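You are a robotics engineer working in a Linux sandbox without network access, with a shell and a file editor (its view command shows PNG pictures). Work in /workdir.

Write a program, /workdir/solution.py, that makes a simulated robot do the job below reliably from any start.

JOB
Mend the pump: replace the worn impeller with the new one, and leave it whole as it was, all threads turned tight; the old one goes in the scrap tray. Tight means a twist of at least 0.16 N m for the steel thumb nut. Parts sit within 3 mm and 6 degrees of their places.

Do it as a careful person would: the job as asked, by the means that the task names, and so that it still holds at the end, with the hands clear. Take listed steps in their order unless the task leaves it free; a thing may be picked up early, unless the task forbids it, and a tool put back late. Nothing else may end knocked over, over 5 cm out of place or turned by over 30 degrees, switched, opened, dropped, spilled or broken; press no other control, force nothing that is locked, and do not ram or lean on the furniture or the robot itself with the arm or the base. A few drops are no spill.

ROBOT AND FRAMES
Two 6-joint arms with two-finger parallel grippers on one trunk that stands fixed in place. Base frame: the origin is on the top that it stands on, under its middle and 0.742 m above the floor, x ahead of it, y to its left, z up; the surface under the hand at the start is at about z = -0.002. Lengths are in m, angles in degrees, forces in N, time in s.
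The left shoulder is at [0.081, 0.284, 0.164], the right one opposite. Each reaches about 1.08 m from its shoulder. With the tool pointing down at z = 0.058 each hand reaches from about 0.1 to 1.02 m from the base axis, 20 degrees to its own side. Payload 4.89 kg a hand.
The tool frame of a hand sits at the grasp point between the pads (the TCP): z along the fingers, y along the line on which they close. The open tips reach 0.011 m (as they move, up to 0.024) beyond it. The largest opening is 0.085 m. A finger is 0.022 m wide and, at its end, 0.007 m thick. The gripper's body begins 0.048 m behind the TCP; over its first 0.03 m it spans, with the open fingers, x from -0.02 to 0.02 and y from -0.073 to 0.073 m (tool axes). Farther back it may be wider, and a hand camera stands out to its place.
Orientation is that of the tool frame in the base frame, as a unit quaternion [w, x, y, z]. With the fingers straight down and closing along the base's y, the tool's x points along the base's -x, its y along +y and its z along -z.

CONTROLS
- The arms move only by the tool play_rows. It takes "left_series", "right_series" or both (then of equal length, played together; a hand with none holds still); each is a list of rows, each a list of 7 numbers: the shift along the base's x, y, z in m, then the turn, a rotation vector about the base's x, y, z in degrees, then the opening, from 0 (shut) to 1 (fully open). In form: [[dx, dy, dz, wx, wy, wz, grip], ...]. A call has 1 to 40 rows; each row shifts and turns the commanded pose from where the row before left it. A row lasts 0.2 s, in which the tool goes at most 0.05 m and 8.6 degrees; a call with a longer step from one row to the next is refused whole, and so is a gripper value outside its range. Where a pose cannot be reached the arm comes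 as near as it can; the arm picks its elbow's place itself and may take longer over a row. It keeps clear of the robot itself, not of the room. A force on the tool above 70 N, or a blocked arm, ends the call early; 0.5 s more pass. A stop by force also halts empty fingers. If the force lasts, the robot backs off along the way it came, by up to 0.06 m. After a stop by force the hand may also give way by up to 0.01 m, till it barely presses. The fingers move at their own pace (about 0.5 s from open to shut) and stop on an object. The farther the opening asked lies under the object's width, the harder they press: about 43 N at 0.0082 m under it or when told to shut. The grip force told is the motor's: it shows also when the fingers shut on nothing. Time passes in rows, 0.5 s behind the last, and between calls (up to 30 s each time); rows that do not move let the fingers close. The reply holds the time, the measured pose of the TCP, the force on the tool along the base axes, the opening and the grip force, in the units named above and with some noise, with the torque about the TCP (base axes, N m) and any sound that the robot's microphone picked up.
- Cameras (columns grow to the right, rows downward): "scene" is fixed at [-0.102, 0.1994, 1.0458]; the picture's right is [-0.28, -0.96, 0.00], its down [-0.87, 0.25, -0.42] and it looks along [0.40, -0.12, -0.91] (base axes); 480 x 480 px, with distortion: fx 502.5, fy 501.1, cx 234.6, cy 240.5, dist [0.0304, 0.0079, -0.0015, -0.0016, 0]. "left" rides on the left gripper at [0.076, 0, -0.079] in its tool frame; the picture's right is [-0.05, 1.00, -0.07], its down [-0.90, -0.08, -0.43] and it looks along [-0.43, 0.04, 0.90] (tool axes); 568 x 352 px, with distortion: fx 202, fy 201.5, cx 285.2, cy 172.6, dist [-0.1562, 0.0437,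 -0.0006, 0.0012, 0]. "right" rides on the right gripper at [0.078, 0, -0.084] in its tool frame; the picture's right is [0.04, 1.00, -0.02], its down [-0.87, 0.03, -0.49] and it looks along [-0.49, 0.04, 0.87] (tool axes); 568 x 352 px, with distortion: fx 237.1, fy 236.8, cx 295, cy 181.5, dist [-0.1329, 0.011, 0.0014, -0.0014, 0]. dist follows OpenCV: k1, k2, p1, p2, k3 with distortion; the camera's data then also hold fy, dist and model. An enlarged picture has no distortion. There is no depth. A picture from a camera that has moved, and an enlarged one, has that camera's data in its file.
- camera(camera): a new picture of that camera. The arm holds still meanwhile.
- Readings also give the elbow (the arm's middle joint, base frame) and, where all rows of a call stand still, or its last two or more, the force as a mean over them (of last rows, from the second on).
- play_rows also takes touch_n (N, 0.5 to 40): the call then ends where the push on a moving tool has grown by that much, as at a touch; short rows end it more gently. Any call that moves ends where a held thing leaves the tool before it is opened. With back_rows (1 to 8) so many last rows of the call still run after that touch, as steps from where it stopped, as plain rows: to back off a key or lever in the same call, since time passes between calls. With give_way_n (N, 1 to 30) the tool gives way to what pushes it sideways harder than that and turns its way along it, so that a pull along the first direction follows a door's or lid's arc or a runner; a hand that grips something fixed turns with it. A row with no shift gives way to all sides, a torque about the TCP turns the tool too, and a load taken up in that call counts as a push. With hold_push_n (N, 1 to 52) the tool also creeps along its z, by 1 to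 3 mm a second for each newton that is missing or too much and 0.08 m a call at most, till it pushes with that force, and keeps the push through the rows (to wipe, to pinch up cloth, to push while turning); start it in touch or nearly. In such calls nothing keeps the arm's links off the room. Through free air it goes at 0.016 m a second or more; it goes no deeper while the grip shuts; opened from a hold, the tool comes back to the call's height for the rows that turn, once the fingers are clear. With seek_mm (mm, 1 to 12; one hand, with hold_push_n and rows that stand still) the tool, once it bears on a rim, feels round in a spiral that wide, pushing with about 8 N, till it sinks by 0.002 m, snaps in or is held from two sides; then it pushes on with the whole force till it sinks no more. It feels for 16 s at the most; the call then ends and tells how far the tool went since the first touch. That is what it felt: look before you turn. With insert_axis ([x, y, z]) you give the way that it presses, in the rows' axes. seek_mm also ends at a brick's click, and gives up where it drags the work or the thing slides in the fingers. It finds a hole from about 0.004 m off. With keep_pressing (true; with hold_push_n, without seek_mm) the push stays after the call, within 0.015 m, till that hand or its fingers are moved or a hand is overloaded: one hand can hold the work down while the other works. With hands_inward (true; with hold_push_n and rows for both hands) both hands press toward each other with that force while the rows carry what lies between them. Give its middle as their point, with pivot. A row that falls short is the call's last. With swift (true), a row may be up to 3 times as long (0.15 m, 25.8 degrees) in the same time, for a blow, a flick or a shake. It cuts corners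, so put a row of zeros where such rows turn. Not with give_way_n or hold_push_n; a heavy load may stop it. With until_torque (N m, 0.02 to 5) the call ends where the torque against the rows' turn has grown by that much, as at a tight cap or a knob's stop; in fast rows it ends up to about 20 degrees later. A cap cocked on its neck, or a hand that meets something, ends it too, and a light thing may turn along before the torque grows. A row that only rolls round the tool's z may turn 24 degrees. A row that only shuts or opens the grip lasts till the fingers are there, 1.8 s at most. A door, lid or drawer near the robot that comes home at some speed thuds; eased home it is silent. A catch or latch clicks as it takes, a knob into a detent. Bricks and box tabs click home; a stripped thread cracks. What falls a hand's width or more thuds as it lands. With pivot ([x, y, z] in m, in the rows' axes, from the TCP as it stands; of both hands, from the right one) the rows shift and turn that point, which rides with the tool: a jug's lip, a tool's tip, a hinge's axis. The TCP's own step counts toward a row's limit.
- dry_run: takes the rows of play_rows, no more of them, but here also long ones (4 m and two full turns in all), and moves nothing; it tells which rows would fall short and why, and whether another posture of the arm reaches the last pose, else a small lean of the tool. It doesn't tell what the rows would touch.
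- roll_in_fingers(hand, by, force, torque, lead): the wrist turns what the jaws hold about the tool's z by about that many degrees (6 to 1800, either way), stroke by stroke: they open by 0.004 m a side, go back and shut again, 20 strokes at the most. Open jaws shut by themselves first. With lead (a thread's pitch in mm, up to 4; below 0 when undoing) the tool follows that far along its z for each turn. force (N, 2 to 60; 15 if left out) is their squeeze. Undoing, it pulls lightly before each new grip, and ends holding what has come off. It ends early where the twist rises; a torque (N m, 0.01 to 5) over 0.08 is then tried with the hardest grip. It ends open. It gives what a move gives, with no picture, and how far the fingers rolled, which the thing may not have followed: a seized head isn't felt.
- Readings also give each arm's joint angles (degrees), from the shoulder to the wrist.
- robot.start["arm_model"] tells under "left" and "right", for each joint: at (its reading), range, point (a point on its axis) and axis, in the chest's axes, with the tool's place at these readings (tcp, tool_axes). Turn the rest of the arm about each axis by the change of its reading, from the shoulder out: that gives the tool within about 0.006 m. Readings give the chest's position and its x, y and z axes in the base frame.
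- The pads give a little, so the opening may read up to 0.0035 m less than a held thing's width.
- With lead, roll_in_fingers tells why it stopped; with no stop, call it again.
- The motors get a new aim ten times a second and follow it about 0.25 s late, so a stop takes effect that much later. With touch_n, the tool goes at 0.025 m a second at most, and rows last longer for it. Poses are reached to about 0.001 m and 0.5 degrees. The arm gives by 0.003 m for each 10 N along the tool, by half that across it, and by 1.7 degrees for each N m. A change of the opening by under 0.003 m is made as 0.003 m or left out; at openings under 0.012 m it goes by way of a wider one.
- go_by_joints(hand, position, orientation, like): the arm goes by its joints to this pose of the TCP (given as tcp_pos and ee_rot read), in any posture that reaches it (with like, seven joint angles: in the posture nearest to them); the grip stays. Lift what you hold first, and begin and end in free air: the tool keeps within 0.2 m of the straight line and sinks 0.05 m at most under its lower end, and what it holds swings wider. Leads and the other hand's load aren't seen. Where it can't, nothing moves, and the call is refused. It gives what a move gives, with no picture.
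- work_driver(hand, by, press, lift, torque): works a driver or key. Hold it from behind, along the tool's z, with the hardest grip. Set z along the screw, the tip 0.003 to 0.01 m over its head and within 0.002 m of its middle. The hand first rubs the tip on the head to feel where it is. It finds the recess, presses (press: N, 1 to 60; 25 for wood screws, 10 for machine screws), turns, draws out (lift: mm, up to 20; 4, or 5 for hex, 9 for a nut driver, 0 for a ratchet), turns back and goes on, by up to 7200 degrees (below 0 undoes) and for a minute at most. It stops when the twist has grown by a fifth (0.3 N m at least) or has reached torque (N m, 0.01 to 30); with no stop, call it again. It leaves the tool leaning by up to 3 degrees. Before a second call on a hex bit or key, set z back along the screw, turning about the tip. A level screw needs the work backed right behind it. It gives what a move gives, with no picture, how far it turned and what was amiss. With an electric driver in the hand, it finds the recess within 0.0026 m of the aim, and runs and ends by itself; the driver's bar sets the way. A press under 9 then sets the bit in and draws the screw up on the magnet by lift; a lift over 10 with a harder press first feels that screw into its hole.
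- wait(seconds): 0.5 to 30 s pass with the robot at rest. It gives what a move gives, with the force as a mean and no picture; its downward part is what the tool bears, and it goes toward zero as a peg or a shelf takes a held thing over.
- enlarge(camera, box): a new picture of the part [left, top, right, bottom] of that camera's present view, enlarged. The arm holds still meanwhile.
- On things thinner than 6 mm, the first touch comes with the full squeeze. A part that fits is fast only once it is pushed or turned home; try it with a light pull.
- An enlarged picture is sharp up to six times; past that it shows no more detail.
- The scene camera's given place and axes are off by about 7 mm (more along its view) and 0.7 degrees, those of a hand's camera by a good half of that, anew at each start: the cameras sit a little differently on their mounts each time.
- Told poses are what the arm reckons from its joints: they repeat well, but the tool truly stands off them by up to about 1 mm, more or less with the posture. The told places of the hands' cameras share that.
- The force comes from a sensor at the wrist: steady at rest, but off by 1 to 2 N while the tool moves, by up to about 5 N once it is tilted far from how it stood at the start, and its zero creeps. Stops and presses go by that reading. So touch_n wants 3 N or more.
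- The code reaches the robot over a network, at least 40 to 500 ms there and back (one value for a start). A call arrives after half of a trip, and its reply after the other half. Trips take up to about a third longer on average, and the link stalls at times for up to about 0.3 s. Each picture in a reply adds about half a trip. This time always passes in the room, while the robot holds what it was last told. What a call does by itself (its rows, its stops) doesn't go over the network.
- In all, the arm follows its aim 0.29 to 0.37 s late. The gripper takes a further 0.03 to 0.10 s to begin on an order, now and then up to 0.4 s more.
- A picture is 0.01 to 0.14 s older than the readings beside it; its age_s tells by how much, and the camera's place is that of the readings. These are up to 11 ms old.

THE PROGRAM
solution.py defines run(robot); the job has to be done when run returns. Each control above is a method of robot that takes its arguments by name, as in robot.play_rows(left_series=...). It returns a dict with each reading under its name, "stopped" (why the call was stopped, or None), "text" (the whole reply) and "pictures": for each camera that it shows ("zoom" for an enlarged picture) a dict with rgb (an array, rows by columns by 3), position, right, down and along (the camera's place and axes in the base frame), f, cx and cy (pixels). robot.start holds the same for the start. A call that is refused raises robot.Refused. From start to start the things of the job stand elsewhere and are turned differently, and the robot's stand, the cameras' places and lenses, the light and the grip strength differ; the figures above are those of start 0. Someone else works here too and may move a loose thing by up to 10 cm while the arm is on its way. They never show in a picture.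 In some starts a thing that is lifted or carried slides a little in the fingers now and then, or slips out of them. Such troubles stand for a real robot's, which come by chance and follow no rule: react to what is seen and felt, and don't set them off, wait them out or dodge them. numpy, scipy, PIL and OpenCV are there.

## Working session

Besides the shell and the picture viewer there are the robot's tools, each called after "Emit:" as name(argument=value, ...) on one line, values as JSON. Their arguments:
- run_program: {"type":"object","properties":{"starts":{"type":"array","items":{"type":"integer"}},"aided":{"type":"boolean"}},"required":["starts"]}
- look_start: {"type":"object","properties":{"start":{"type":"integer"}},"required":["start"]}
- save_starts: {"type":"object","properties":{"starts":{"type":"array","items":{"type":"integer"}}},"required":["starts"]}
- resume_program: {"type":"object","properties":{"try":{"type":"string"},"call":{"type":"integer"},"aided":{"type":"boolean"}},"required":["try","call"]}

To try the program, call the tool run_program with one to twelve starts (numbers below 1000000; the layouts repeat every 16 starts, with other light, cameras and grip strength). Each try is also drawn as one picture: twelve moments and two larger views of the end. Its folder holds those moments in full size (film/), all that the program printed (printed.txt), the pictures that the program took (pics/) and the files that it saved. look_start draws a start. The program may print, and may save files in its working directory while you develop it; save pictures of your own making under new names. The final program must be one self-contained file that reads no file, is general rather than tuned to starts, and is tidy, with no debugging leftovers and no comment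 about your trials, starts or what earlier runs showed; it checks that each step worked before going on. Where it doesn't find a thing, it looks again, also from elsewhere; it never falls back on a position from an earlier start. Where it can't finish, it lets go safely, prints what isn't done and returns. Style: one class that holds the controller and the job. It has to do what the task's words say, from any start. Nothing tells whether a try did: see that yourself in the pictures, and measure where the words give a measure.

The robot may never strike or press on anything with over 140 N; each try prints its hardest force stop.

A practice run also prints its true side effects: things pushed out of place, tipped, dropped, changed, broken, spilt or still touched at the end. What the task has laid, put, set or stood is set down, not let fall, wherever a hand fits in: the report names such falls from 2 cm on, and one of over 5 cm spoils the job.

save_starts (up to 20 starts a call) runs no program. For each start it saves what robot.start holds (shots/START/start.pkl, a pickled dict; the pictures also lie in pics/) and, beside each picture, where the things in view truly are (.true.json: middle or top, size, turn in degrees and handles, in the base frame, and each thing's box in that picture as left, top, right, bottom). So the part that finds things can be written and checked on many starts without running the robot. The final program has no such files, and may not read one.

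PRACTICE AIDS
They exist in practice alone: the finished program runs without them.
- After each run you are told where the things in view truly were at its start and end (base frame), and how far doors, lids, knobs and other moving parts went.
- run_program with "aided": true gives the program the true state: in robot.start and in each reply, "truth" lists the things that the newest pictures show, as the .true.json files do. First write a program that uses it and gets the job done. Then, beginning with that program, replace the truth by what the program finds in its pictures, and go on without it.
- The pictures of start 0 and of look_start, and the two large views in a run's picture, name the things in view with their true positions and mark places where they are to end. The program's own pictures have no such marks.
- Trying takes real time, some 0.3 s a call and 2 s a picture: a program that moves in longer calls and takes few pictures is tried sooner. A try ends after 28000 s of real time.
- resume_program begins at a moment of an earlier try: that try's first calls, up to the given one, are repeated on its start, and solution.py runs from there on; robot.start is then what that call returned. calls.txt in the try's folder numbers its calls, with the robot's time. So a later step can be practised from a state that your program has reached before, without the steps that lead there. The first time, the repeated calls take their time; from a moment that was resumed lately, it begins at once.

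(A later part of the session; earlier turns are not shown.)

View /workdir/my/m.png

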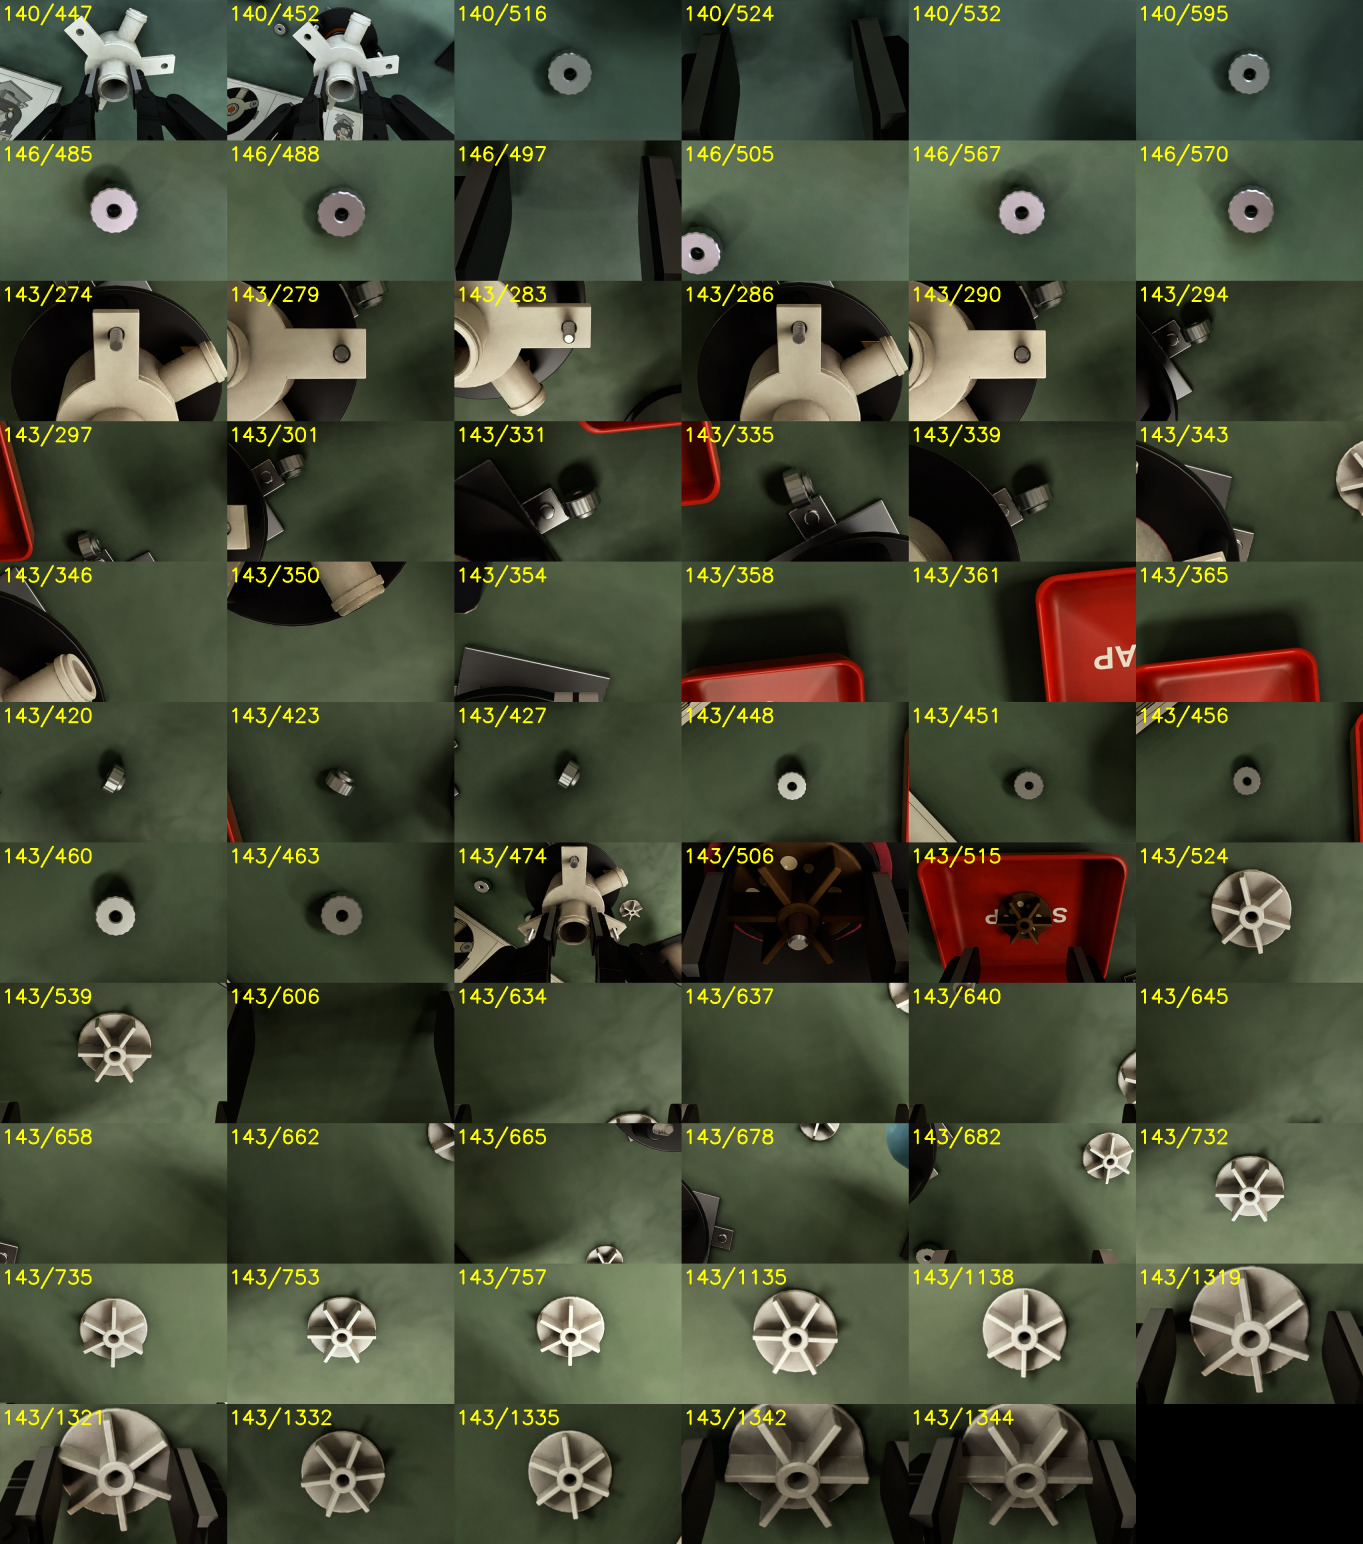

